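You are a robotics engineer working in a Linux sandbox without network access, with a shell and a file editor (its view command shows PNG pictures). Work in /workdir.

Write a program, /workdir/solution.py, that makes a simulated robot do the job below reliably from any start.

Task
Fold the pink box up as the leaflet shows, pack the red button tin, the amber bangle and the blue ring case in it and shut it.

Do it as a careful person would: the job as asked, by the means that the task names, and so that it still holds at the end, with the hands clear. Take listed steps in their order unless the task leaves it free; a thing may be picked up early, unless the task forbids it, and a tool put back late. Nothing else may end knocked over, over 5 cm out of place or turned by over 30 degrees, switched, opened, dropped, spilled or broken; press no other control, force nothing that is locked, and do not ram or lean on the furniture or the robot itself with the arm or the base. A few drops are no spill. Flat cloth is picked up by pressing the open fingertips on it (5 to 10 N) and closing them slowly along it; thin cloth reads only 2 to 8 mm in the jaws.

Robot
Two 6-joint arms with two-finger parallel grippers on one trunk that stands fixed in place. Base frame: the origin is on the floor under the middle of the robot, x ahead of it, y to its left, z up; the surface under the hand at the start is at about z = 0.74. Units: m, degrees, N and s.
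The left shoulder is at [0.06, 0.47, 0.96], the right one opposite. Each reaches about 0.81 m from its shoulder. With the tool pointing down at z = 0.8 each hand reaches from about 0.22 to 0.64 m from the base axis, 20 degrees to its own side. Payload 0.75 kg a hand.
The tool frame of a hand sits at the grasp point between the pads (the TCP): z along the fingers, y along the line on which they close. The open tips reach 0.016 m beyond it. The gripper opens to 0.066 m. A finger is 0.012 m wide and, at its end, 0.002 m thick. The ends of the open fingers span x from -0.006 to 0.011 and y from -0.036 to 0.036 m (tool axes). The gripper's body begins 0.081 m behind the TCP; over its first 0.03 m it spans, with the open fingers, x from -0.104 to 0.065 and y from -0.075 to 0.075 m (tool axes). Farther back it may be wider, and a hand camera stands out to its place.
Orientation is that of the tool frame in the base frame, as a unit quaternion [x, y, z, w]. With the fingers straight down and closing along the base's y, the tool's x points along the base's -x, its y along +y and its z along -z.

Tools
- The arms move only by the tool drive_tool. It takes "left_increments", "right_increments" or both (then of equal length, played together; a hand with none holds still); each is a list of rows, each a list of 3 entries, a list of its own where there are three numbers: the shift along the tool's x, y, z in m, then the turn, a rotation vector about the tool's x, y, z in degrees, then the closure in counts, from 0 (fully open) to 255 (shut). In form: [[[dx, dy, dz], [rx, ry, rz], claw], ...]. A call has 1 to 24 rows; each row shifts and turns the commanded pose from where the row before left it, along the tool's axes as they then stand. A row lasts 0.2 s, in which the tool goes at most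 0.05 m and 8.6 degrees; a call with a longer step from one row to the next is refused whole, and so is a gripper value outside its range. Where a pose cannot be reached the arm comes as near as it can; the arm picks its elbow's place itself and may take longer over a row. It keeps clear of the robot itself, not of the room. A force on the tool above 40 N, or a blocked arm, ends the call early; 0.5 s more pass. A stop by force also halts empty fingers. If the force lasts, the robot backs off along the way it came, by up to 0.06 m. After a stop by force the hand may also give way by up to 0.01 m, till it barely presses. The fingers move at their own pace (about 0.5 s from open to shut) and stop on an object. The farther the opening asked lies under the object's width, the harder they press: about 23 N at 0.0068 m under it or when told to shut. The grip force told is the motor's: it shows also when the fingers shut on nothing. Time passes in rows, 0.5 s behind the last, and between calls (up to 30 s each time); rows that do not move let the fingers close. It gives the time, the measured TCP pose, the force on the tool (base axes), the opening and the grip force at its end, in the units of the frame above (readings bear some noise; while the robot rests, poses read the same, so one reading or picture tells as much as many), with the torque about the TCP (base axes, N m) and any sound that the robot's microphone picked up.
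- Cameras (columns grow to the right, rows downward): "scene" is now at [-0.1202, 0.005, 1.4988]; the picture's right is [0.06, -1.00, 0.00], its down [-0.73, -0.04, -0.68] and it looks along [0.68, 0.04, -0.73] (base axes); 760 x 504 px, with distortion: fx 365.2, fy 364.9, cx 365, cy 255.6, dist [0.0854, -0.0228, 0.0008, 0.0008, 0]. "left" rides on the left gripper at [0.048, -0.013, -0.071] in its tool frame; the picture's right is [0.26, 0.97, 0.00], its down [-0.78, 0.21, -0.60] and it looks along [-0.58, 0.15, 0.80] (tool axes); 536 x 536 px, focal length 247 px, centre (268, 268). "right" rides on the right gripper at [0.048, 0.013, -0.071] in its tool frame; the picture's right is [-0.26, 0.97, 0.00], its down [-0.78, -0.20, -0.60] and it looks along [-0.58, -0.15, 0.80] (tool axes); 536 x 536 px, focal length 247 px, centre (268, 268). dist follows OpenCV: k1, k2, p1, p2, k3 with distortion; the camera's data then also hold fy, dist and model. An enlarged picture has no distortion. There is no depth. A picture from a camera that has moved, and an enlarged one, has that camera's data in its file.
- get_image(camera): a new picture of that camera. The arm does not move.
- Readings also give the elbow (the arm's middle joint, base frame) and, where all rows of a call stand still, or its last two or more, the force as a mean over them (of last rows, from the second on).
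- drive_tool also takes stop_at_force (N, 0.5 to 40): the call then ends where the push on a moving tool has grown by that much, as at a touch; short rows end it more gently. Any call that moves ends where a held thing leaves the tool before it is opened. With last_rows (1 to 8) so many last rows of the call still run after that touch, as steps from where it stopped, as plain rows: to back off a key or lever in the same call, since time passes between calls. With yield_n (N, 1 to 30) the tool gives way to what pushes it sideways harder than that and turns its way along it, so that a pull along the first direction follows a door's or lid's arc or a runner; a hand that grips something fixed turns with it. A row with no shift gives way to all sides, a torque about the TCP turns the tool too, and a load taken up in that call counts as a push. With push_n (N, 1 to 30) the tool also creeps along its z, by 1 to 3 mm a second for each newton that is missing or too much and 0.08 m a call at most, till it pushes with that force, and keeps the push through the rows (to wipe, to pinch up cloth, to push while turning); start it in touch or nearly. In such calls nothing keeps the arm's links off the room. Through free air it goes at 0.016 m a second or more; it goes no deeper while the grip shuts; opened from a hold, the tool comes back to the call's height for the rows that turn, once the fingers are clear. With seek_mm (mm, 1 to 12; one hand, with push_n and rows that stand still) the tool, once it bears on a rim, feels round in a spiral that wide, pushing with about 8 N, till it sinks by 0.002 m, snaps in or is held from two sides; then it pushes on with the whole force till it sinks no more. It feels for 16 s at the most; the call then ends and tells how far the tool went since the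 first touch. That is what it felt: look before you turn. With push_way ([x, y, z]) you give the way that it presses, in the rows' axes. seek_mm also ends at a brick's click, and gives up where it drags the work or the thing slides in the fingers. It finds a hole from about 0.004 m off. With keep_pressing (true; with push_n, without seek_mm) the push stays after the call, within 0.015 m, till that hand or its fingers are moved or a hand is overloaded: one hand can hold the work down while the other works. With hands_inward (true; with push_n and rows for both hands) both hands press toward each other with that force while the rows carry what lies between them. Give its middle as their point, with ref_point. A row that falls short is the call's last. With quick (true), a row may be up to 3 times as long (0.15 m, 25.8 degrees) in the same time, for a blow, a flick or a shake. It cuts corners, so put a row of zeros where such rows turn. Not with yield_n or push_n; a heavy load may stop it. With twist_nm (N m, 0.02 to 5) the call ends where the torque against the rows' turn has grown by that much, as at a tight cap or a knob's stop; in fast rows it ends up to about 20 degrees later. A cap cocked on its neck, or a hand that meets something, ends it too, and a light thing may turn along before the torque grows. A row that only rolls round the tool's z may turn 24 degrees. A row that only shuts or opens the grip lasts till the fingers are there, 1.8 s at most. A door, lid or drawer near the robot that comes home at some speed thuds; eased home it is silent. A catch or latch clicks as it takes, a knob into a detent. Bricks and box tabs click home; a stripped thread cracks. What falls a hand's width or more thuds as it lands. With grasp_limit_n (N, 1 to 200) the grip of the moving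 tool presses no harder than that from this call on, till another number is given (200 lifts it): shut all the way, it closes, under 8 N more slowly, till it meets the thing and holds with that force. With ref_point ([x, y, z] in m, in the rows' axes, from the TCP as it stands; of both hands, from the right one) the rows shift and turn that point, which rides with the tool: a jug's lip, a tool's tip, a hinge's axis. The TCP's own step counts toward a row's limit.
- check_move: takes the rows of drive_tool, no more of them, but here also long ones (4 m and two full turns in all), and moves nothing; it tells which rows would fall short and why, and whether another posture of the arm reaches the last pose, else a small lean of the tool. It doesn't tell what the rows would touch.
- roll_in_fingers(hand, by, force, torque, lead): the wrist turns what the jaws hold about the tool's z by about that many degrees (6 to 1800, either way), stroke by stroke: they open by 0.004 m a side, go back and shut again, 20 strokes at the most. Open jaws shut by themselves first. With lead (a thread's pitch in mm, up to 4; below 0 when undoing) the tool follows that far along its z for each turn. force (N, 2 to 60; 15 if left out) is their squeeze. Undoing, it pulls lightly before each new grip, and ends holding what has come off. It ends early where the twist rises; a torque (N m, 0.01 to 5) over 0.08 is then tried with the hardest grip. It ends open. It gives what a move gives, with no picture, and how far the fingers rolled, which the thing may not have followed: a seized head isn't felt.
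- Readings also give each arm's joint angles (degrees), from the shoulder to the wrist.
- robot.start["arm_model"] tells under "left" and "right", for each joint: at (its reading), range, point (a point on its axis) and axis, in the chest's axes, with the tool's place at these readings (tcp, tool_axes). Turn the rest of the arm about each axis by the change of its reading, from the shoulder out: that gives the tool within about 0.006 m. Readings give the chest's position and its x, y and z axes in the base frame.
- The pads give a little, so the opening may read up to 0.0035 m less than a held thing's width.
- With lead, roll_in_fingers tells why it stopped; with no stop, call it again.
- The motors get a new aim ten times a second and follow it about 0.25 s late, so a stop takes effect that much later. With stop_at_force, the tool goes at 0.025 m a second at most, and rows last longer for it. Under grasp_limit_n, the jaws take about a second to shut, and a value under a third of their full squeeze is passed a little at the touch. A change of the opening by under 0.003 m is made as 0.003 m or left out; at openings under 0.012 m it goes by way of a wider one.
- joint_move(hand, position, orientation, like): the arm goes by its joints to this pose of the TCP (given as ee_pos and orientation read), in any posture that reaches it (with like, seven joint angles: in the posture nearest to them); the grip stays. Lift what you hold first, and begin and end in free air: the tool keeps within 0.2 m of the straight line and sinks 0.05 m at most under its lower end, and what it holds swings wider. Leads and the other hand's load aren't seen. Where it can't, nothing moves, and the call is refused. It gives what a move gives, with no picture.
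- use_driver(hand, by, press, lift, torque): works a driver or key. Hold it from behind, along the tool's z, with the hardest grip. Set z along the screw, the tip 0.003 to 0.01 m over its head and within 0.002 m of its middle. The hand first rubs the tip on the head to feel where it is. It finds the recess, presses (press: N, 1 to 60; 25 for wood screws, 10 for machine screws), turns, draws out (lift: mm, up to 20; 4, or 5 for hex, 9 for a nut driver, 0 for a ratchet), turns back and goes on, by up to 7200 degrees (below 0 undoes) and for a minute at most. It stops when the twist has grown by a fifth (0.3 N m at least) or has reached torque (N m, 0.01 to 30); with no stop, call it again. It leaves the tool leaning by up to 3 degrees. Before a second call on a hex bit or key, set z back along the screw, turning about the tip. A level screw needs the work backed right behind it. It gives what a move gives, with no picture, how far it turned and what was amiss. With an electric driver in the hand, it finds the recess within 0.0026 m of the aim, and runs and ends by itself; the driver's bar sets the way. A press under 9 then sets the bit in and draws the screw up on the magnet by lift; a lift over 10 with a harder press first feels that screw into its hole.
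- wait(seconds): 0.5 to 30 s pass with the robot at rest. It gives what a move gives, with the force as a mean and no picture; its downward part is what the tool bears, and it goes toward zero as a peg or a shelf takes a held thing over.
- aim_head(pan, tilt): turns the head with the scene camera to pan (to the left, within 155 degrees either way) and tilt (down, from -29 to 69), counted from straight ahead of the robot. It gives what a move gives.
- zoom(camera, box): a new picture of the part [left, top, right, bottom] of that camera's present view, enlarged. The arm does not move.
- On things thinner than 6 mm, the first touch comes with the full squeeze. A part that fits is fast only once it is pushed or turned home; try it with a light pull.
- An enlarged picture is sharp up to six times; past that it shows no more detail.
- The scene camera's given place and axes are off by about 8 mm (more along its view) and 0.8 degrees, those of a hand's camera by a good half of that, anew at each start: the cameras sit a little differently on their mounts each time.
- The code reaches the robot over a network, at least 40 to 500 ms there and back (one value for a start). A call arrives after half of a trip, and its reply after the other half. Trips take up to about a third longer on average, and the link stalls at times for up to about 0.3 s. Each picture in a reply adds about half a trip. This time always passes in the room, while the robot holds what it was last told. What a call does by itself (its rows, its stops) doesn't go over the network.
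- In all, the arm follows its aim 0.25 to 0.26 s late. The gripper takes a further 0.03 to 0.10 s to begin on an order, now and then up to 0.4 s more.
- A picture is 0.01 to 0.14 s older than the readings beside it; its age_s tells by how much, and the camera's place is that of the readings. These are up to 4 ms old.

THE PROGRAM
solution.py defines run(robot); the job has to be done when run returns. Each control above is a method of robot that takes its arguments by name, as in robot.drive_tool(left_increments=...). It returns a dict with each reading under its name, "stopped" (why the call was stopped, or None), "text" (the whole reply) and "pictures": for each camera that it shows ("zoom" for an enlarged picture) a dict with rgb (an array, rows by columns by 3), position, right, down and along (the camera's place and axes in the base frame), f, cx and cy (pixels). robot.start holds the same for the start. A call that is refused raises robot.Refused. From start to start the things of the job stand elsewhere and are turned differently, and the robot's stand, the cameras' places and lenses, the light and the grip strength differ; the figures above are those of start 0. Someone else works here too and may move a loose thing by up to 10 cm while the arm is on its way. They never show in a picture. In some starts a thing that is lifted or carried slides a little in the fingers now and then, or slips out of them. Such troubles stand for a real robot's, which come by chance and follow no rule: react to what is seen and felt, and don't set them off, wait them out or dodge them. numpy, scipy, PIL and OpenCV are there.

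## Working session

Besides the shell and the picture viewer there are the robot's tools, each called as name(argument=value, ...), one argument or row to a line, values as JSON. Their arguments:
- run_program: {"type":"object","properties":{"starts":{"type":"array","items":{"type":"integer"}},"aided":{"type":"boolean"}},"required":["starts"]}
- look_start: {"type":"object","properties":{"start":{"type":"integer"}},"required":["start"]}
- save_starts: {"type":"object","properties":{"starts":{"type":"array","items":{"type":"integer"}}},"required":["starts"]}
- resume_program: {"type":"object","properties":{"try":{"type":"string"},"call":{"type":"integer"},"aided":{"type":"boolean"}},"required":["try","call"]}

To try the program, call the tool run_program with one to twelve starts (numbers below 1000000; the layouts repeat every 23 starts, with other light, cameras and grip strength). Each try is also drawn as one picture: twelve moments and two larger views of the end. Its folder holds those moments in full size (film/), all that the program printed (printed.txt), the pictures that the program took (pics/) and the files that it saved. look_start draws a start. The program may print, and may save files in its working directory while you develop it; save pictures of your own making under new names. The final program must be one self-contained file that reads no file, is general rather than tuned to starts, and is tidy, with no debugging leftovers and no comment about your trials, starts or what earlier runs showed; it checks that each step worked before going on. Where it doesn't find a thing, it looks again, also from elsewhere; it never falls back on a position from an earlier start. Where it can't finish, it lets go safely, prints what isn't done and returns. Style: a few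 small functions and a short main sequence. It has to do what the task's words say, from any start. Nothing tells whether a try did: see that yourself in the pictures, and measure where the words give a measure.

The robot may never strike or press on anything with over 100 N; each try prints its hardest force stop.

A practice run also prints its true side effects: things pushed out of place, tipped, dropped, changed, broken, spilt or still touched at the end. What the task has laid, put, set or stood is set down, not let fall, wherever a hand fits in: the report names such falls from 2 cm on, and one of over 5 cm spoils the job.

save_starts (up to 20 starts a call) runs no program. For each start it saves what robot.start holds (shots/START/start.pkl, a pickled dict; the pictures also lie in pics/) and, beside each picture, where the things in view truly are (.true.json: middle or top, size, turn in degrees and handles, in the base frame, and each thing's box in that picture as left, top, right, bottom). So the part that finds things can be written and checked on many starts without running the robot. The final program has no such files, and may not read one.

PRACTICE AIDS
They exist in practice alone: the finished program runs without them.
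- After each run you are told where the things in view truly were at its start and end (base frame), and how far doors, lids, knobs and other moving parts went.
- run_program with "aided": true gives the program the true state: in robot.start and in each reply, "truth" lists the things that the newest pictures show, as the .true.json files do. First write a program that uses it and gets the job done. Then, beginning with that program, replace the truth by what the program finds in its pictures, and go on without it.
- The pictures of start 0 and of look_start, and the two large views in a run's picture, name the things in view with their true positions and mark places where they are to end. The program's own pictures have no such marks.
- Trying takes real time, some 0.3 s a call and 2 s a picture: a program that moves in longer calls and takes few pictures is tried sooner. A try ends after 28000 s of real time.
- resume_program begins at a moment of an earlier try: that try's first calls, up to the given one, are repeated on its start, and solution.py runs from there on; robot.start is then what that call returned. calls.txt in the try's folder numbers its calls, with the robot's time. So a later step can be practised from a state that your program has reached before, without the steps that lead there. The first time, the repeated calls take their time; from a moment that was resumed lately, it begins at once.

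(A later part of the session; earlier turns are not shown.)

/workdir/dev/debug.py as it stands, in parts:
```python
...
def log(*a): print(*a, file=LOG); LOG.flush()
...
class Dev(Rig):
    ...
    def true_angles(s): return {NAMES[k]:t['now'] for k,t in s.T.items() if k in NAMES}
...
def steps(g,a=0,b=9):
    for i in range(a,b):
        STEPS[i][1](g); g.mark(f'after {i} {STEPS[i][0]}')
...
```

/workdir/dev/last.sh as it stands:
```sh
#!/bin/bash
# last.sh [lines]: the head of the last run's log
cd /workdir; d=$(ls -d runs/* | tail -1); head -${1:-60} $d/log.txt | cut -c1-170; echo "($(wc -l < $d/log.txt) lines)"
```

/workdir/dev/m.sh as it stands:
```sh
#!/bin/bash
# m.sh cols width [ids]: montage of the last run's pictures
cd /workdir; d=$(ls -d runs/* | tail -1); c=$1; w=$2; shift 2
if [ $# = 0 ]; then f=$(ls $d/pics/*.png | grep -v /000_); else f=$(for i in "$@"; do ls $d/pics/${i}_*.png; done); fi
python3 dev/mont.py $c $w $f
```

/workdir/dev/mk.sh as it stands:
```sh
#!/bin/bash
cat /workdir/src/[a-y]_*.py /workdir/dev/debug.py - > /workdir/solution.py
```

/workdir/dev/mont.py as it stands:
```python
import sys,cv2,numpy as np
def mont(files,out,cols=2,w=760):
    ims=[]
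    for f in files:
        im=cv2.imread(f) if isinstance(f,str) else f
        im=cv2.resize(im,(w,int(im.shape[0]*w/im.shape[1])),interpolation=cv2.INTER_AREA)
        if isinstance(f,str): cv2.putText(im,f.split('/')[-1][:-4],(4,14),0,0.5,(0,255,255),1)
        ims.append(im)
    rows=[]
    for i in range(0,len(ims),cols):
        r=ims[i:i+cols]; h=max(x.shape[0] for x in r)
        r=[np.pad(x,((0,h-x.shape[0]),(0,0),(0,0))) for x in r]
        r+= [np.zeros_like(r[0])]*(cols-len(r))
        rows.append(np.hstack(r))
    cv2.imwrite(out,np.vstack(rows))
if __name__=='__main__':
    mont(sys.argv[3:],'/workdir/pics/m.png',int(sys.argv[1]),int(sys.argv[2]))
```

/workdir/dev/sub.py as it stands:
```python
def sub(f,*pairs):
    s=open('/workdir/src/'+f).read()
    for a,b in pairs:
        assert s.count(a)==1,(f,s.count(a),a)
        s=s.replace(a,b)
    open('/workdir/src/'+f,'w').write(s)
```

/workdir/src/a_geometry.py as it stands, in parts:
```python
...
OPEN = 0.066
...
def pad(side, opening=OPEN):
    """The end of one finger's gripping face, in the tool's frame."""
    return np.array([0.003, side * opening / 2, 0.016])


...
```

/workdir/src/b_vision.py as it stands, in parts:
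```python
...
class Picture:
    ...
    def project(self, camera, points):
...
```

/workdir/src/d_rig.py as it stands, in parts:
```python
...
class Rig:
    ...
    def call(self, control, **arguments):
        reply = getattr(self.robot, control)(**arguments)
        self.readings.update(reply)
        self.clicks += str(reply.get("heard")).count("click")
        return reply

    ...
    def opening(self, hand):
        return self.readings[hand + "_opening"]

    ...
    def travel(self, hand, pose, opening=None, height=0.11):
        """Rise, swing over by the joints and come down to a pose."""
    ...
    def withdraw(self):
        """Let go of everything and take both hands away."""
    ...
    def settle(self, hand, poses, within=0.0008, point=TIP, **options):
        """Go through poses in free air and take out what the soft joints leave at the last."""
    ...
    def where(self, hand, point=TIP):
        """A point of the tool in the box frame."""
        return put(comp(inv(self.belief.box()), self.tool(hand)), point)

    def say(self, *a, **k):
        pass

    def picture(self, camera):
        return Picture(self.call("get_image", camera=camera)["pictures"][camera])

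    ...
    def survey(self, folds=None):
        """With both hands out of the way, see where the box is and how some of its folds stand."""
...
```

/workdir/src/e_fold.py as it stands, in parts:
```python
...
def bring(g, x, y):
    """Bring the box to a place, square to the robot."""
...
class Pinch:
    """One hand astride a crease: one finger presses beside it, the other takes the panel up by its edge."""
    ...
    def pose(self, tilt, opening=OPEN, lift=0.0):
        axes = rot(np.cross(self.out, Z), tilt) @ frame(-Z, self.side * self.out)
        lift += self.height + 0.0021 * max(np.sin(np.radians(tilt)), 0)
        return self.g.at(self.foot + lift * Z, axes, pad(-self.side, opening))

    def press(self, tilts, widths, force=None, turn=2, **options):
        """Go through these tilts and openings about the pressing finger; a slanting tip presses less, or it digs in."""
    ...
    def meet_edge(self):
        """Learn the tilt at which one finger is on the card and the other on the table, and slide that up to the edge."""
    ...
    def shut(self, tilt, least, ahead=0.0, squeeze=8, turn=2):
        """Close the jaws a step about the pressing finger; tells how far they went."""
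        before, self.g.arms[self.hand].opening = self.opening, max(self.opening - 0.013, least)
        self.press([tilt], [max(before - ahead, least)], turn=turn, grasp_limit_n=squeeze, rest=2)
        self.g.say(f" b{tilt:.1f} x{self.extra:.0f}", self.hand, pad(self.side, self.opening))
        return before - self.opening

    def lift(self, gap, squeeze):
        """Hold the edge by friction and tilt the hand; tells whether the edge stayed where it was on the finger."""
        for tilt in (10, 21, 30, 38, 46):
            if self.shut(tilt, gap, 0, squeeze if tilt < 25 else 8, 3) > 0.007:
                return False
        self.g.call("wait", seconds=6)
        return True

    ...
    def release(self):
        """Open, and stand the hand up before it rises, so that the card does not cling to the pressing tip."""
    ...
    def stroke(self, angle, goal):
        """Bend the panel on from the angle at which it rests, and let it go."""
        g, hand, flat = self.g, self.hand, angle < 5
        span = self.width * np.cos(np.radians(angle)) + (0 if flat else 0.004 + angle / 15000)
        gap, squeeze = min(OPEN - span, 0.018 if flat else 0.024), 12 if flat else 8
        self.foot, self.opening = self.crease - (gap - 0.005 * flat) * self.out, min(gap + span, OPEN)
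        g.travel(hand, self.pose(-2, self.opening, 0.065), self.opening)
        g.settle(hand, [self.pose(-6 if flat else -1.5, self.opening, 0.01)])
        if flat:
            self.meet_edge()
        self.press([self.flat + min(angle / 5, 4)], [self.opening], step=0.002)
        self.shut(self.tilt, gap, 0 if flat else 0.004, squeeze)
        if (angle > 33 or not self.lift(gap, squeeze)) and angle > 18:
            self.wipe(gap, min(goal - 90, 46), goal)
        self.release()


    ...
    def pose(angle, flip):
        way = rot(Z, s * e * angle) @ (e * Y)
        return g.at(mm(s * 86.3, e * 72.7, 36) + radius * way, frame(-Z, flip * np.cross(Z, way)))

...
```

```bash
cd /workdir && ls runs | tail -5; cat runs/074*/log.txt | cut -c1-200; echo; head -70 runs/073*/log.txt | cut -c1-150
```

```text
070_start0
071_start0
072_start0
073_start0
074_start0
522 bias-1.5 sq4 roll0 turn3: flat-2.6 op 61.2 47.9 44.4 z -0.9 8.6 angle 0.3 0.3 11.9 slip 0.6
540 bias-1.5 sq7 roll0 turn3: flat-2.4 op 61.6 50.8 49.7 z -0.9 9.9 angle 1.0 1.0 13.4 slip 1.2
559 bias-1.5 sq12 roll0 turn3: flat-2.7 op 61.2 48.6 42.7 z -0.7 8.7 angle 1.1 1.1 12.8 slip 0.5
585 bias-1.5 sq17 roll0 turn3: flat-2.5 op 61.6 48.6 41.6 z -0.8 8.9 angle 0.1 0.1 12.5 slip 0.2
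601 bias-1 sq7 roll12 turn3: flat-2.0 op 60.9 57.4 46.5 z 0.0 9.6 angle -0.0 0.0 0.0 slip 9.6
618 bias-1 sq7 roll-12 turn3: flat-2.3 op 63.0 57.4 47.6 z 0.7 10.3 angle 0.1 0.1 0.1 slip 9.6
645 bias-1 sq12 roll12 turn3: flat-1.5 op 61.9 59.8 57.0 z 0.3 11.6 angle 0.0 0.0 14.8 slip 0.0
664 bias-1 sq12 roll-12 turn3: flat-2.7 op 60.5 51.8 50.4 z 0.8 11.0 angle 1.1 1.1 14.0 slip 0.4
== mark end call 668 t 1547.2

502 measured 384 0.94 0.000  at[ 329 -106    1]  box[ 2 -1  1]-1 
511 measured 460 0.97 0.000  at[395 -14   0]  box[ 4 -1  1]-0 
== mark at wing call 511 t 1221.0
523 bias0 sq4 roll0 turn3: flat-2.8 op 60.9 60.2 52.2 z -0.8 9.9 angle 0.3 0.2 0.4 slip 10.5
550 bias0 sq7 roll0 turn3: flat-2.1 op 63.3 60.5 48.6 z -0.4 9.3 angle 0.2 0.0 0.1 slip 9.7
   STOP 575 stopped in row 4 (right hand): the force on the tool passed its limit at 44 N (the readings are from after the
 945, in press
    if g.move(hand, list(map(self.pose, tilts, widths)), push=-(force + self.extra) * Z,
       ~~~~~~^^^^^^^^^^^^^^^^^^^^^^^^^^^^^^^^^^^^^^^^^^^^^^^^^^^^^^^^^^^^^^^^^^^^^^^^^^^
              point=pad(-self.side, widths[-1]), turn=turn, **options):
              ^^^^^^^^^^^^^^^^^^^^^^^^^^^^^^^^^^^^^^^^^^^^^^^^^^^^^^^^
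  File "solution.py", line 704, in move
    return self.drive({hand: self.plan(hand, poses, push, point, step, turn, openings)}, **options)
           ~~~~~~~~~~^^^^^^^^^^^^^^^^^^^^^^^^^^^^^^^^^^^^^^^^^^^^^^^^^^^^^^^^^^^^^^^^^^^^^^^^^^^^^^
  File "solution.py", line 693, in drive
    raise Trouble("an arm met something")
<run_path>.Trouble: an arm met something

== mark end call 575 t 1358.3
```

```bash
cd /workdir && cat > dev/trial.py <<'E'
def trial(g,name,along,width,side,bias,seq,gap=0.018):
    hand='right'
    p=Pinch(g,hand,name,along,width,side)
    gap=min(gap,OPEN-width)
    p.foot,p.opening=p.crease-(gap-0.005)*p.out,gap+width
    g.travel(hand,p.pose(-2,p.opening,0.065),p.opening); g.settle(hand,[p.pose(-6,p.opening,0.01)])
    p.meet_edge()
    p.press([p.flat+bias],[p.opening],step=0.002); o=f'{p.opening*1000:.1f} a{g.true_angles()[name]}'
    for tilt,order,sq,turn in seq:
        g.arms[hand].opening=p.opening-order/1000
        p.press([p.flat+tilt],[p.opening],turn=turn,grasp_limit_n=sq,rest=2)
        o+=f" | {p.opening*1000:.1f}/{g.readings['right_gripper_force']:.0f} z{g.where(hand,pad(side,p.opening))[2]*1000:.1f} a{g.true_angles()[name]}"
    log(g.n,f'bias{bias} {seq}: flat{p.flat:.1f}\n      {o}')
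    p.extra=0; p.press([p.flat+1],[p.opening],12); p.release()

def trials(g,name,place,along,width,side,combos):
    g.say=lambda *a,**k:None
    for c in combos:
        g.survey(); bring(g,*place)
        try: trial(g,name,along,width,side,*c)
        except Trouble as e: log(c,e,traceback.format_exc().split('in trial')[-1][:90]); g.withdraw()
    del g.say
E
cp runs/073_start0/state_511.pkl dev/state.pkl
(cat dev/trial.py; cat <<'E'
def main(g):
    A=(-1.5,[(1,5,8,0.7),(9,13,8,3)])
    B=(-1.5,[(-1.5,4,8,1),(9,13,8,3)])
    C=(-1.5,[(9,13,8,3)])
    D=(-1.5,[(1,5,8,0.7),(9,4,8,1.5)])
    E=(-1.5,[(-1.5,4,8,1),(9,13,12,1)])
    trials(g,'near wing',(0.395,-0.01),-0.214,0.0443,1,[A,B,C,D,E,A,B,C,D,E])
E
) | dev/mk.sh
```

```text
(no output)
```

resume_program(
  try="073_start0",
  call=511,
  aided=true,
)

```text
start 0: the program ran to its end; ended at 1653 s after 208 calls; force stops 0; side effects: none; picture: runs/075_start0/film.png
truly, at the start (base frame, m): pink box middle [0.363, -0.201, 0.741], turned -179.0 degrees; red button tin middle [0.335, 0.09, 0.749], turned -156.0 degrees; pink box inside top [0.363, -0.202, 0.742], turned -179.0 degrees; amber bangle middle [0.491, 0.152, 0.749], turned -136.0 degrees; blue ring case middle [0.355, 0.227, 0.752], turned 24.0 degrees; pink box front wall middle [0.362, -0.099, 0.741], turned to -0.0 degrees (shut 90.0, open 0.0); pink box wall top middle [0.361, -0.069, 0.741], turned to -0.0 degrees (shut 90.0, open 0.0); pink box right front ear middle [0.249, -0.1, 0.741], turned to -0.0 degrees (shut 90.0, open 0.0); pink box inner wall middle [0.361, -0.041, 0.741], turned to -0.0 degrees (shut 90.0, open 0.0); pink box right side middle [0.251, -0.202, 0.741], turned to -0.0 degrees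 (shut 90.0, open 0.0); pink box left front ear middle [0.474, -0.097, 0.741], turned to -0.0 degrees (shut 90.0, open 0.0); pink box left side middle [0.476, -0.199, 0.741], turned to -0.0 degrees (shut 90.0, open 0.0); pink box back wall middle [0.365, -0.303, 0.741], turned to -0.0 degrees (shut 90.0, open 0.0); pink box right back ear middle [0.253, -0.304, 0.741], turned to 0.0 degrees (shut 90.0, open 0.0); pink box left back ear middle [0.477, -0.3, 0.741], turned to 0.0 degrees (shut 90.0, open 0.0); pink box lid middle [0.366, -0.4, 0.741], turned to 0.0 degrees (shut 90.0, open 0.0)
truly, at the end (base frame, m): pink box middle [0.382, -0.027, 0.741], turned 180.0 degrees; red button tin middle [0.523, 0.292, 0.749], turned -156.0 degrees; pink box inside top [0.382, -0.028, 0.743], turned 180.0 degrees; amber bangle middle [0.481, 0.193, 0.749], turned -140.0 degrees; blue ring case middle [0.355, 0.227, 0.752], turned 24.0 degrees; pink box right lid wing middle [0.278, -0.229, 0.741], turned to -0.0 degrees (shut 90.0, open 0.0); pink box lid middle [0.38, -0.226, 0.741], turned to -0.0 degrees (shut 90.0, open 0.0); pink box lid flap middle [0.38, -0.319, 0.741], turned to 0.1 degrees (shut 90.0, open 0.0); pink box right back ear middle [0.323, -0.102, 0.768], turned to 84.7 degrees (shut 90.0, open 0.0); pink box back wall middle [0.381, -0.129, 0.741], turned to 0.0 degrees (shut 90.0, open 0.0); pink box left lid wing middle [0.483, -0.23, 0.741], turned to 0.2 degrees (shut 90.0, open 0.0); pink box left back ear middle [0.439, -0.102, 0.768], turned to 85.5 degrees (shut 90.0, open 0.0); pink box right side middle [0.295, -0.026, 0.768], turned to 89.4 degrees (shut 90.0, open 0.0); small folded orange t-shirt middle [0.34, 0.385, 0.771], turned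 -89.0 degrees; small folded blue t-shirt middle [0.343, 0.389, 0.75], turned -91.0 degrees; pink box left side middle [0.469, -0.027, 0.768], turned to 89.0 degrees (shut 90.0, open 0.0)
truly, parts that move: pink box front wall turns from 90 (shut) to 0 (open) degrees: -0 at the start, -0 to 89.5 on the way, 89.5 at the end; pink box wall top turns from 90 (shut) to 0 (open) degrees: -0 at the start, -0 to 82.4 on the way, 82.4 at the end; pink box right front ear turns from 90 (shut) to 0 (open) degrees: -0 at the start, -0 to 89.6 on the way, 89.6 at the end; pink box inner wall turns from 90 (shut) to 0 (open) degrees: -0 at the start, -0 to 96.7 on the way, 96.7 at the end; pink box right side turns from 90 (shut) to 0 (open) degrees: -0 at the start, -0 to 89.4 on the way, 89.4 at the end; pink box left front ear turns from 90 (shut) to 0 (open) degrees: -0 at the start, -0 to -0 on the way, -0 at the end; pink box left side turns from 90 (shut) to 0 (open) degrees: -0 at the start, -0 to 89 on the way, 89 at the end; pink box back wall turns from 90 (shut) to 0 (open) degrees: -0 at the start, -0 to 0.1 on the way, 0 at the end
```

```bash
cd /workdir && dev/last.sh
```

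```text
524 bias-1.5 [(1, 5, 8, 0.7), (9, 13, 8, 3)]: flat-2.6
      61.2 a0.3 | 56.3/2 z0.5 a0.3 | 45.5/2 z6.8 a0.3
553 bias-1.5 [(-1.5, 4, 8, 1), (9, 13, 8, 3)]: flat-2.4
      61.9 a0.0 | 57.4/0 z-0.9 a0.0 | 45.5/1 z6.7 a0.0
570 bias-1.5 [(9, 13, 8, 3)]: flat-2.7
      61.2 a-0.0 | 48.6/0 z7.4 a0.1
595 bias-1.5 [(1, 5, 8, 0.7), (9, 4, 8, 1.5)]: flat-3.0
      61.2 a0.0 | 57.0/2 z-0.1 a0.1 | 53.6/2 z7.2 a0.9
613 bias-1.5 [(-1.5, 4, 8, 1), (9, 13, 12, 1)]: flat-2.6
      61.2 a-0.0 | 56.7/0 z-0.8 a-0.0 | 46.2/7 z7.2 a9.5
630 bias-1.5 [(1, 5, 8, 0.7), (9, 13, 8, 3)]: flat-2.8
      60.5 a1.1 | 55.6/2 z0.4 a1.1 | 43.4/2 z6.3 a1.1
656 bias-1.5 [(-1.5, 4, 8, 1), (9, 13, 8, 3)]: flat-3.1
      61.2 a-0.0 | 57.4/0 z-0.8 a-0.0 | 43.7/1 z6.4 a1.2
672 bias-1.5 [(9, 13, 8, 3)]: flat-2.3
      61.2 a0.1 | 48.6/1 z7.7 a0.1
698 bias-1.5 [(1, 5, 8, 0.7), (9, 4, 8, 1.5)]: flat-2.7
      61.2 a0.1 | 57.0/3 z0.1 a0.1 | 53.2/1 z7.6 a0.1
715 bias-1.5 [(-1.5, 4, 8, 1), (9, 13, 12, 1)]: flat-2.5
      61.6 a-0.0 | 58.1/0 z-0.7 a-0.0 | 45.8/1 z7.2 a0.1
== mark end call 719 t 1652.8
(21 lines)
```

```bash
cd /workdir && cat >> dev/trial.py <<'E'

def tipshot(g,hand,side):
    if not hasattr(g,'hp'): g.hp=g.picture(hand)
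    cam=g.belief.mount[hand]; p=g.hp.project(cam,pad(side,g.opening(hand)))
    p=np.clip(p,46,490)
    g.call('zoom',camera=hand,box=[p[0]-45,p[1]-45,p[0]+45,p[1]+45])
E
(cat dev/trial.py; cat <<'E'
def main(g):
    name,along,width,side='near wing',-0.214,0.0443,1
    hand='right'; gap=0.018
    p=Pinch(g,hand,name,along,width,side)
    p.foot,p.opening=p.crease-(gap-0.005)*p.out,gap+width
    g.travel(hand,p.pose(-2,p.opening,0.065),p.opening); g.settle(hand,[p.pose(-6,p.opening,0.01)])
    p.meet_edge(); tipshot(g,hand,side)
    p.press([p.flat],[p.opening],step=0.002); g.say('pressed',hand,pad(side,p.opening)); tipshot(g,hand,side)
    p.shut(p.tilt,gap,0,7); tipshot(g,hand,side)
    p.shut(p.tilt,gap,0,12); tipshot(g,hand,side)
    p.shut(p.tilt+2,gap,0,12); tipshot(g,hand,side)
    p.shut(p.tilt+3,gap,0,12); tipshot(g,hand,side)
E
) | dev/mk.sh
```

```text
(no output)
```

resume_program(
  try="073_start0",
  call=511,
  aided=true,
)

```text
start 0: the program crashed; ended at 1248 s after 19 calls; force stops 0; side effects: flat box lid is still touched; flat box right dust is still touched; picture: runs/076_start0/film.png
truly, at the start (base frame, m): pink box middle [0.363, -0.201, 0.741], turned -179.0 degrees; red button tin middle [0.335, 0.09, 0.749], turned -156.0 degrees; pink box inside top [0.363, -0.202, 0.742], turned -179.0 degrees; amber bangle middle [0.491, 0.152, 0.749], turned -136.0 degrees; blue ring case middle [0.355, 0.227, 0.752], turned 24.0 degrees; pink box front wall middle [0.362, -0.099, 0.741], turned to -0.0 degrees (shut 90.0, open 0.0); pink box wall top middle [0.361, -0.069, 0.741], turned to -0.0 degrees (shut 90.0, open 0.0); pink box right front ear middle [0.249, -0.1, 0.741], turned to -0.0 degrees (shut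 90.0, open 0.0); pink box inner wall middle [0.361, -0.041, 0.741], turned to -0.0 degrees (shut 90.0, open 0.0); pink box right side middle [0.251, -0.202, 0.741], turned to -0.0 degrees (shut 90.0, open 0.0); pink box left front ear middle [0.474, -0.097, 0.741], turned to -0.0 degrees (shut 90.0, open 0.0); pink box left side middle [0.476, -0.199, 0.741], turned to -0.0 degrees (shut 90.0, open 0.0); pink box back wall middle [0.365, -0.303, 0.741], turned to -0.0 degrees (shut 90.0, open 0.0); pink box right back ear middle [0.253, -0.304, 0.741], turned to 0.0 degrees (shut 90.0, open 0.0); pink box left back ear middle [0.477, -0.3, 0.741], turned to 0.0 degrees (shut 90.0, open 0.0); pink box lid middle [0.366, -0.4, 0.741], turned to 0.0 degrees (shut 90.0, open 0.0)
truly, at the end (base frame, m): pink box middle [0.396, -0.015, 0.741], turned -178.0 degrees; red button tin middle [0.523, 0.292, 0.749], turned -156.0 degrees; pink box inside top [0.396, -0.016, 0.743], turned -178.0 degrees; amber bangle middle [0.481, 0.193, 0.749], turned -140.0 degrees; blue ring case middle [0.355, 0.227, 0.752], turned 24.0 degrees; pink box right lid wing middle [0.3, -0.221, 0.744], turned to 6.7 degrees (shut 90.0, open 0.0); pink box lid middle [0.402, -0.214, 0.741], turned to 0.0 degrees (shut 90.0, open 0.0); pink box lid flap middle [0.405, -0.307, 0.741], turned to 0.1 degrees (shut 90.0, open 0.0); pink box right back ear middle [0.341, -0.092, 0.768], turned to 84.7 degrees (shut 90.0, open 0.0); pink box back wall middle [0.399, -0.117, 0.741], turned to -0.0 degrees (shut 90.0, open 0.0); pink box left lid wing middle [0.505, -0.214, 0.741], turned to 0.2 degrees (shut 90.0, open 0.0); pink box left back ear middle [0.457, -0.088, 0.768], turned to 85.5 degrees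 (shut 90.0, open 0.0); pink box right side middle [0.31, -0.017, 0.768], turned to 89.2 degrees (shut 90.0, open 0.0); small folded orange t-shirt middle [0.34, 0.385, 0.771], turned -89.0 degrees; small folded blue t-shirt middle [0.343, 0.389, 0.75], turned -91.0 degrees; pink box left side middle [0.483, -0.012, 0.768], turned to 89.0 degrees (shut 90.0, open 0.0)
truly, parts that move: pink box front wall turns from 90 (shut) to 0 (open) degrees: -0 at the start, -0 to 89.5 on the way, 89.5 at the end; pink box wall top turns from 90 (shut) to 0 (open) degrees: -0 at the start, -0 to 82.4 on the way, 82.4 at the end; pink box right front ear turns from 90 (shut) to 0 (open) degrees: -0 at the start, -0 to 89.6 on the way, 89.6 at the end; pink box inner wall turns from 90 (shut) to 0 (open) degrees: -0 at the start, -0 to 96.7 on the way, 96.7 at the end; pink box right side turns from 90 (shut) to 0 (open) degrees: -0 at the start, -0 to 89.2 on the way, 89.2 at the end; pink box left front ear turns from 90 (shut) to 0 (open) degrees: -0 at the start, -0 to -0 on the way, -0 at the end; pink box left side turns from 90 (shut) to 0 (open) degrees: -0 at the start, -0 to 89 on the way, 89 at the end; pink box back wall turns from 90 (shut) to 0 (open) degrees: -0 at the start, -0.1 to -0 on the way, -0 at the end
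Traceback (most recent call last):
  File "solution.py", line 1526, in run
    g.mark('end')
    ~~~~~~^^^^^^^
  File "solution.py", line 1500, in mark
    pickle.dump(st,open(f'state_{s.n}.pkl','wb')); log('== mark',name,'call',s.n,'t',s.readings['time_s'])
    ~~~~~~~~~~~^^^^^^^^^^^^^^^^^^^^^^^^^^^^^^^^^^
_pickle.PicklingError: Can't pickle <class '<run_path>.Picture'>: import of module '<run_path>' failed
```

```bash
cd /workdir && dev/last.sh; dev/m.sh 4 380
```

```text
515 felt    r [-132.  -214.2   -0.4] F[1. 0. 1.] op63/0  box[ 4 -1  1]-0 
517 felt    r [-134.4 -216.6   -0.5] F[1. 1. 5.] op63/0  box[ 4 -1  1]-0 
518 felt    r [-119.5 -218.2   -0.5] F[-3. -2.  4.] op63/0  box[6 0 1]1 
521 pressed r [-122.8 -219.1   -0.8] F[ 2.  1. 16.] op64/2  box[6 0 1]1 
523  b-2.4 x2 r [-119.9 -219.8   -0.8] F[ 6.  2. 24.] op60/7  box[5 0 1]1 
525  b-2.4 x7 r [-119.9 -219.7   -0.6] F[ 3.  3. 15.] op59/11  box[5 0 1]1 
527  b-0.4 x8 r [-121.3 -221.     1.4] F[ 4.  2. 19.] op59/11 nW=2.7 box[ 2 -1  1]2 
529  b2.6 x8 r [-121.5 -221.5    4.5] F[ 4.  3. 18.] op59/11 nW=6.7 box[ 1 -1  1]2 
(8 lines)
```

View /workdir/pics/m.png

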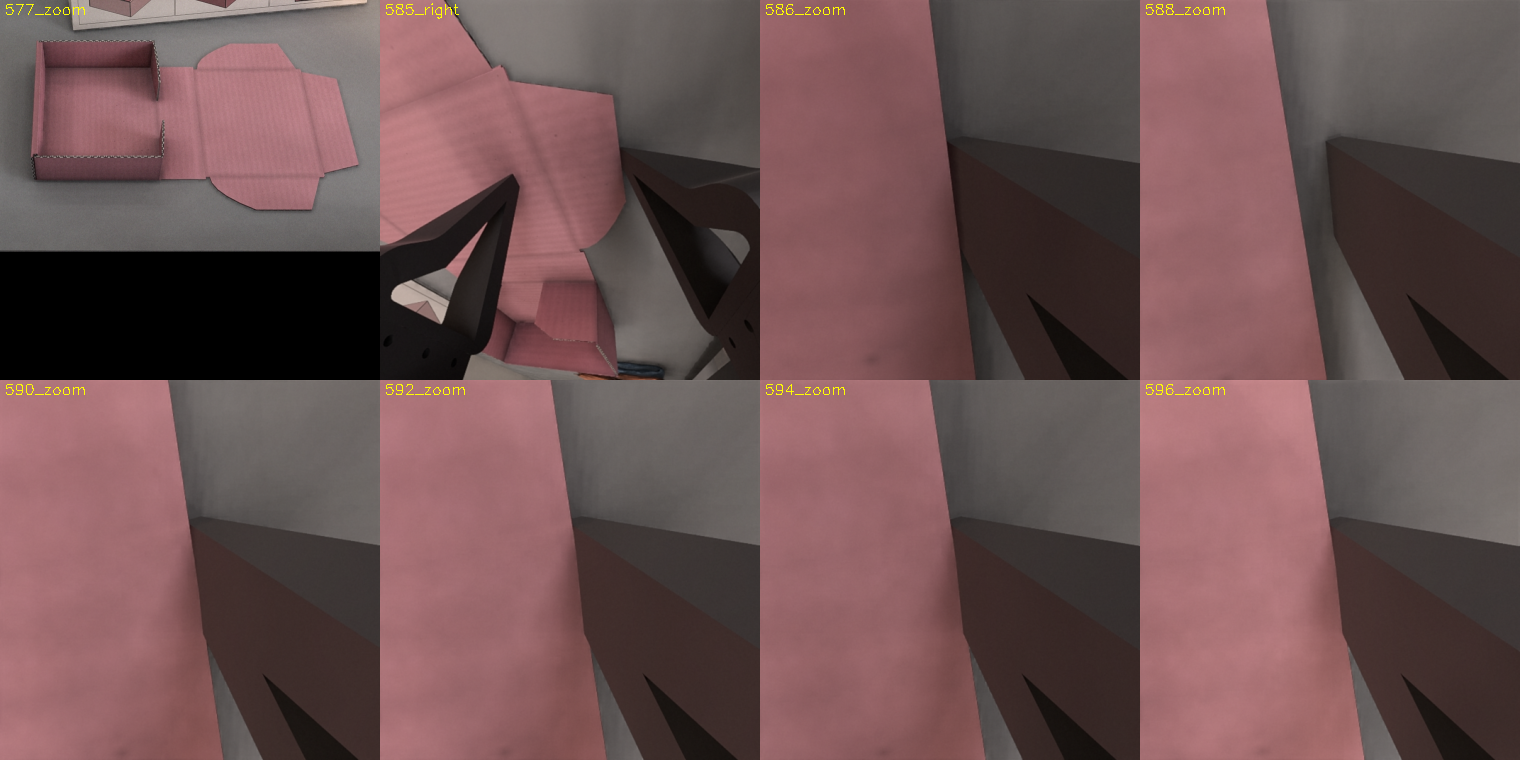

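```bash
cd /workdir && (cat dev/trial.py; cat <<'E'
def main(g):
    F=(0,[(0,13,7,1),(0,13,12,1),(2,13,12,2),(5,13,12,2),(10,13,12,3)])
    G=(0,[(0,13,12,1),(2,13,12,0.7),(10,13,12,2)])
    H=(-0.7,[(-0.7,13,12,1),(2,13,12,0.7),(10,13,12,2)])
    I=(0,[(0,13,12,1),(0,13,12,1),(10,13,12,3)])
    trials(g,'near wing',(0.395,-0.01),-0.214,0.0443,1,[F,G,H,I]*3)
E
) | dev/mk.sh; sed -i 's/log(g.n,f.bias{bias} {seq}: flat{p.flat:.1f}\\n      {o}.)/log(g.n,f"b{bias} n{len(seq)} flat{p.flat:.1f} {o}")/' solution.py dev/trial.py; grep -n 'n{len' solution.py
```

```text
1539:    log(g.n,f"b{bias} n{len(seq)} flat{p.flat:.1f} {o}")
```

resume_program(
  try="073_start0",
  call=511,
  aided=true,
)

```text
start 0: the program ran to its end; ended at 1789 s after 276 calls; force stops 0; side effects: none; picture: runs/077_start0/film.png
truly, at the start (base frame, m): pink box middle [0.363, -0.201, 0.741], turned -179.0 degrees; red button tin middle [0.335, 0.09, 0.749], turned -156.0 degrees; pink box inside top [0.363, -0.202, 0.742], turned -179.0 degrees; amber bangle middle [0.491, 0.152, 0.749], turned -136.0 degrees; blue ring case middle [0.355, 0.227, 0.752], turned 24.0 degrees; pink box front wall middle [0.362, -0.099, 0.741], turned to -0.0 degrees (shut 90.0, open 0.0); pink box wall top middle [0.361, -0.069, 0.741], turned to -0.0 degrees (shut 90.0, open 0.0); pink box right front ear middle [0.249, -0.1, 0.741], turned to -0.0 degrees (shut 90.0, open 0.0); pink box inner wall middle [0.361, -0.041, 0.741], turned to -0.0 degrees (shut 90.0, open 0.0); pink box right side middle [0.251, -0.202, 0.741], turned to -0.0 degrees (shut 90.0, open 0.0); pink box left front ear middle [0.474, -0.097, 0.741], turned to -0.0 degrees (shut 90.0, open 0.0);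 pink box left side middle [0.476, -0.199, 0.741], turned to -0.0 degrees (shut 90.0, open 0.0); pink box back wall middle [0.365, -0.303, 0.741], turned to -0.0 degrees (shut 90.0, open 0.0); pink box right back ear middle [0.253, -0.304, 0.741], turned to 0.0 degrees (shut 90.0, open 0.0); pink box left back ear middle [0.477, -0.3, 0.741], turned to 0.0 degrees (shut 90.0, open 0.0); pink box lid middle [0.366, -0.4, 0.741], turned to 0.0 degrees (shut 90.0, open 0.0)
truly, at the end (base frame, m): pink box middle [0.401, -0.016, 0.741], turned -176.0 degrees; red button tin middle [0.523, 0.292, 0.749], turned -156.0 degrees; pink box inside top [0.401, -0.017, 0.743], turned -176.0 degrees; amber bangle middle [0.481, 0.193, 0.749], turned -140.0 degrees; blue ring case middle [0.355, 0.227, 0.752], turned 24.0 degrees; pink box right lid wing middle [0.312, -0.225, 0.742], turned to 1.3 degrees (shut 90.0, open 0.0); pink box lid middle [0.414, -0.215, 0.741], turned to 0.0 degrees (shut 90.0, open 0.0); pink box lid flap middle [0.42, -0.308, 0.741], turned to 0.1 degrees (shut 90.0, open 0.0); pink box right back ear middle [0.348, -0.095, 0.768], turned to 84.7 degrees (shut 90.0, open 0.0); pink box back wall middle [0.408, -0.117, 0.741], turned to -0.0 degrees (shut 90.0, open 0.0); pink box left back ear middle [0.464, -0.087, 0.768], turned to 85.5 degrees (shut 90.0, open 0.0); pink box left lid wing middle [0.517, -0.211, 0.741], turned to 0.2 degrees (shut 90.0, open 0.0); pink box right side middle [0.315, -0.021, 0.768], turned to 89.4 degrees (shut 90.0, open 0.0); small folded orange t-shirt middle [0.34, 0.385, 0.771], turned -89.0 degrees; small folded blue t-shirt middle [0.343, 0.389, 0.75], turned -91.0 degrees; pink box left side middle [0.487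, -0.01, 0.768], turned to 89.0 degrees (shut 90.0, open 0.0)
truly, parts that move: pink box front wall turns from 90 (shut) to 0 (open) degrees: -0 at the start, -0 to 89.5 on the way, 89.5 at the end; pink box wall top turns from 90 (shut) to 0 (open) degrees: -0 at the start, -0 to 82.4 on the way, 82.4 at the end; pink box right front ear turns from 90 (shut) to 0 (open) degrees: -0 at the start, -0 to 89.6 on the way, 89.6 at the end; pink box inner wall turns from 90 (shut) to 0 (open) degrees: -0 at the start, -0 to 96.7 on the way, 96.7 at the end; pink box right side turns from 90 (shut) to 0 (open) degrees: -0 at the start, -0 to 89.4 on the way, 89.4 at the end; pink box left front ear turns from 90 (shut) to 0 (open) degrees: -0 at the start, -0 to -0 on the way, -0 at the end; pink box left side turns from 90 (shut) to 0 (open) degrees: -0 at the start, -0 to 89 on the way, 89 at the end; pink box back wall turns from 90 (shut) to 0 (open) degrees: -0 at the start, -0.2 to 0.2 on the way, -0 at the end
```

```bash
cd /workdir && dev/last.sh
```

```text
527 b0 n5 flat-2.5 61.2 a0.3 | 60.5/7 z-0.7 a0.2 | 60.2/11 z-0.5 a0.3 | 59.8/11 z1.6 a2.8 | 59.8/11 z4.4 a6.4 | 59.2/12 z9.0 a12.7
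547 b0 n3 flat-3.1 60.9 a1.0 | 56.0/11 z-0.7 a1.0 | 55.6/11 z0.8 a2.8 | 55.3/10 z8.2 a12.1
573 b-0.7 n3 flat-2.4 61.2 a1.0 | 57.0/11 z-0.8 a1.0 | 56.3/11 z1.5 a3.7 | 55.6/11 z8.7 a12.9
595 b0 n3 flat-2.6 60.5 a0.9 | 58.8/11 z-0.3 a0.9 | 58.8/11 z-0.3 a0.9 | 56.7/11 z9.3 a13.1
625 b0 n5 flat-2.0 63.3 a1.1 | 60.9/5 z-0.3 a1.0 | 60.5/11 z-0.4 a1.1 | 60.5/11 z1.9 a3.8 | 60.2/12 z4.9 a7.7 | 59.8/11 z9.4 a13.7
644 b0 n3 flat-2.3 63.3 a1.0 | 60.5/11 z-0.5 a1.0 | 60.5/10 z1.3 a3.3 | 59.8/10 z9.5 a13.5
672 b-0.7 n3 flat-2.6 60.9 a1.0 | 52.2/10 z-0.9 a1.1 | 47.9/12 z1.7 a3.7 | 47.9/11 z7.1 a11.2
689 b0 n3 flat-2.4 63.0 a0.1 | 54.2/10 z-0.5 a0.2 | 54.2/11 z-0.8 a0.0 | 53.6/11 z8.8 a11.9
717 b0 n5 flat-2.3 63.0 a1.1 | 59.8/7 z-0.8 a1.0 | 59.8/11 z-0.8 a1.0 | 59.5/10 z1.4 a3.5 | 59.2/11 z4.4 a7.2 | 58.8/10 z9.0 a13.4
736 b0 n3 flat-2.3 62.6 a0.9 | 57.7/11 z-0.6 a0.4 | 57.4/10 z1.6 a3.3 | 55.3/11 z9.0 a12.0
764 b-0.7 n3 flat-2.4 61.2 a0.9 | 51.8/9 z-0.8 a1.0 | 50.0/11 z1.5 a3.5 | 49.7/10 z7.9 a11.9
783 b0 n3 flat-2.1 62.6 a1.0 | 58.8/10 z-0.4 a0.6 | 58.8/10 z-0.2 a0.7 | 58.1/10 z9.5 a13.3
== mark end call 787 t 1788.8
(13 lines)
```

```bash
cd /workdir && python3 - <<'E'
import sys; sys.path.insert(0,'dev')
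from sub import sub
sub('e_fold.py',
("""        for tilt in (10, 21, 30, 38, 46):
            if self.shut(tilt, gap, 0, squeeze if tilt < 25 else 8, 3) > 0.007:
                return False
""","""        self.shut(self.tilt, gap, ahead, squeeze)
        for tilt in (self.tilt, self.tilt + 2, self.tilt + 5, 11, 21, 30, 38, 46):
            if self.shut(tilt, gap, 0, squeeze if tilt < 25 else 8, 3) > 0.007:
                return False
"""),
("def lift(self, gap, squeeze):","def lift(self, gap, ahead, squeeze):"),
("""        self.shut(self.tilt, gap, 0 if flat else 0.004, squeeze)
        if (angle > 33 or not self.lift(gap, squeeze)) and angle > 18:
""","""        if (angle > 33 or not self.lift(gap, 0 if flat else 0.004, squeeze)) and angle > 18:
"""),
("0.018 if flat else 0.024), 12","0.018 if flat else 0.024 if angle <= 33 else 0.027), 12"),
)
E
dev/mk.sh <<'E'
def main(g):
    steps(g,6,7)
E
```

```text
(no output)
```

resume_program(
  try="073_start0",
  call=511,
  aided=true,
)

```text
start 0: the program ran to its end; ended at 2060 s after 401 calls; force stops 0; side effects: none; picture: runs/078_start0/film.png
truly, at the start (base frame, m): pink box middle [0.363, -0.201, 0.741], turned -179.0 degrees; red button tin middle [0.335, 0.09, 0.749], turned -156.0 degrees; pink box inside top [0.363, -0.202, 0.742], turned -179.0 degrees; amber bangle middle [0.491, 0.152, 0.749], turned -136.0 degrees; blue ring case middle [0.355, 0.227, 0.752], turned 24.0 degrees; pink box front wall middle [0.362, -0.099, 0.741], turned to -0.0 degrees (shut 90.0, open 0.0); pink box wall top middle [0.361, -0.069, 0.741], turned to -0.0 degrees (shut 90.0, open 0.0); pink box right front ear middle [0.249, -0.1, 0.741], turned to -0.0 degrees (shut 90.0,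 open 0.0); pink box inner wall middle [0.361, -0.041, 0.741], turned to -0.0 degrees (shut 90.0, open 0.0); pink box right side middle [0.251, -0.202, 0.741], turned to -0.0 degrees (shut 90.0, open 0.0); pink box left front ear middle [0.474, -0.097, 0.741], turned to -0.0 degrees (shut 90.0, open 0.0); pink box left side middle [0.476, -0.199, 0.741], turned to -0.0 degrees (shut 90.0, open 0.0); pink box back wall middle [0.365, -0.303, 0.741], turned to -0.0 degrees (shut 90.0, open 0.0); pink box right back ear middle [0.253, -0.304, 0.741], turned to 0.0 degrees (shut 90.0, open 0.0); pink box left back ear middle [0.477, -0.3, 0.741], turned to 0.0 degrees (shut 90.0, open 0.0); pink box lid middle [0.366, -0.4, 0.741], turned to 0.0 degrees (shut 90.0, open 0.0)
truly, at the end (base frame, m): pink box middle [0.356, -0.015, 0.741], turned 177.0 degrees; red button tin middle [0.523, 0.292, 0.749], turned -156.0 degrees; pink box inside top [0.356, -0.017, 0.743], turned 177.0 degrees; amber bangle middle [0.481, 0.193, 0.749], turned -140.0 degrees; blue ring case middle [0.355, 0.227, 0.752], turned 24.0 degrees; small folded orange t-shirt middle [0.34, 0.385, 0.771], turned -89.0 degrees; small folded blue t-shirt middle [0.343, 0.389, 0.75], turned -91.0 degrees; pink box lid flap middle [0.342, -0.301, 0.757], turned to 46.0 degrees (shut 90.0, open 0.0); pink box right lid wing middle [0.263, -0.214, 0.761], turned to 87.6 degrees (shut 90.0, open 0.0); pink box lid middle [0.346, -0.215, 0.741], turned to 0.0 degrees (shut 90.0, open 0.0); pink box left lid wing middle [0.427, -0.222, 0.761], turned to 92.4 degrees (shut 90.0, open 0.0); pink box wall top middle [0.36, 0.058, 0.794], turned to 82.5 degrees (shut 90.0, open 0.0); pink box right front ear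 middle [0.302, 0.06, 0.768], turned to 89.6 degrees (shut 90.0, open 0.0); pink box front wall middle [0.36, 0.06, 0.768], turned to 89.5 degrees (shut 90.0, open 0.0); pink box inner wall middle [0.359, 0.054, 0.769], turned to 96.7 degrees (shut 90.0, open 0.0); pink box back wall middle [0.351, -0.117, 0.741], turned to -0.0 degrees (shut 90.0, open 0.0)
truly, parts that move: pink box front wall turns from 90 (shut) to 0 (open) degrees: -0 at the start, -0 to 89.5 on the way, 89.5 at the end; pink box wall top turns from 90 (shut) to 0 (open) degrees: -0 at the start, -0 to 82.5 on the way, 82.5 at the end; pink box right front ear turns from 90 (shut) to 0 (open) degrees: -0 at the start, -0 to 89.6 on the way, 89.6 at the end; pink box inner wall turns from 90 (shut) to 0 (open) degrees: -0 at the start, -0 to 96.7 on the way, 96.7 at the end; pink box right side turns from 90 (shut) to 0 (open) degrees: -0 at the start, -0 to 89.5 on the way, 89.5 at the end; pink box left front ear turns from 90 (shut) to 0 (open) degrees: -0 at the start, -0 to -0 on the way, -0 at the end; pink box left side turns from 90 (shut) to 0 (open) degrees: -0 at the start, -0 to 89 on the way, 88.9 at the end; pink box back wall turns from 90 (shut) to 0 (open) degrees: -0 at the start, -0.4 to 0.1 on the way, -0 at the end
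```

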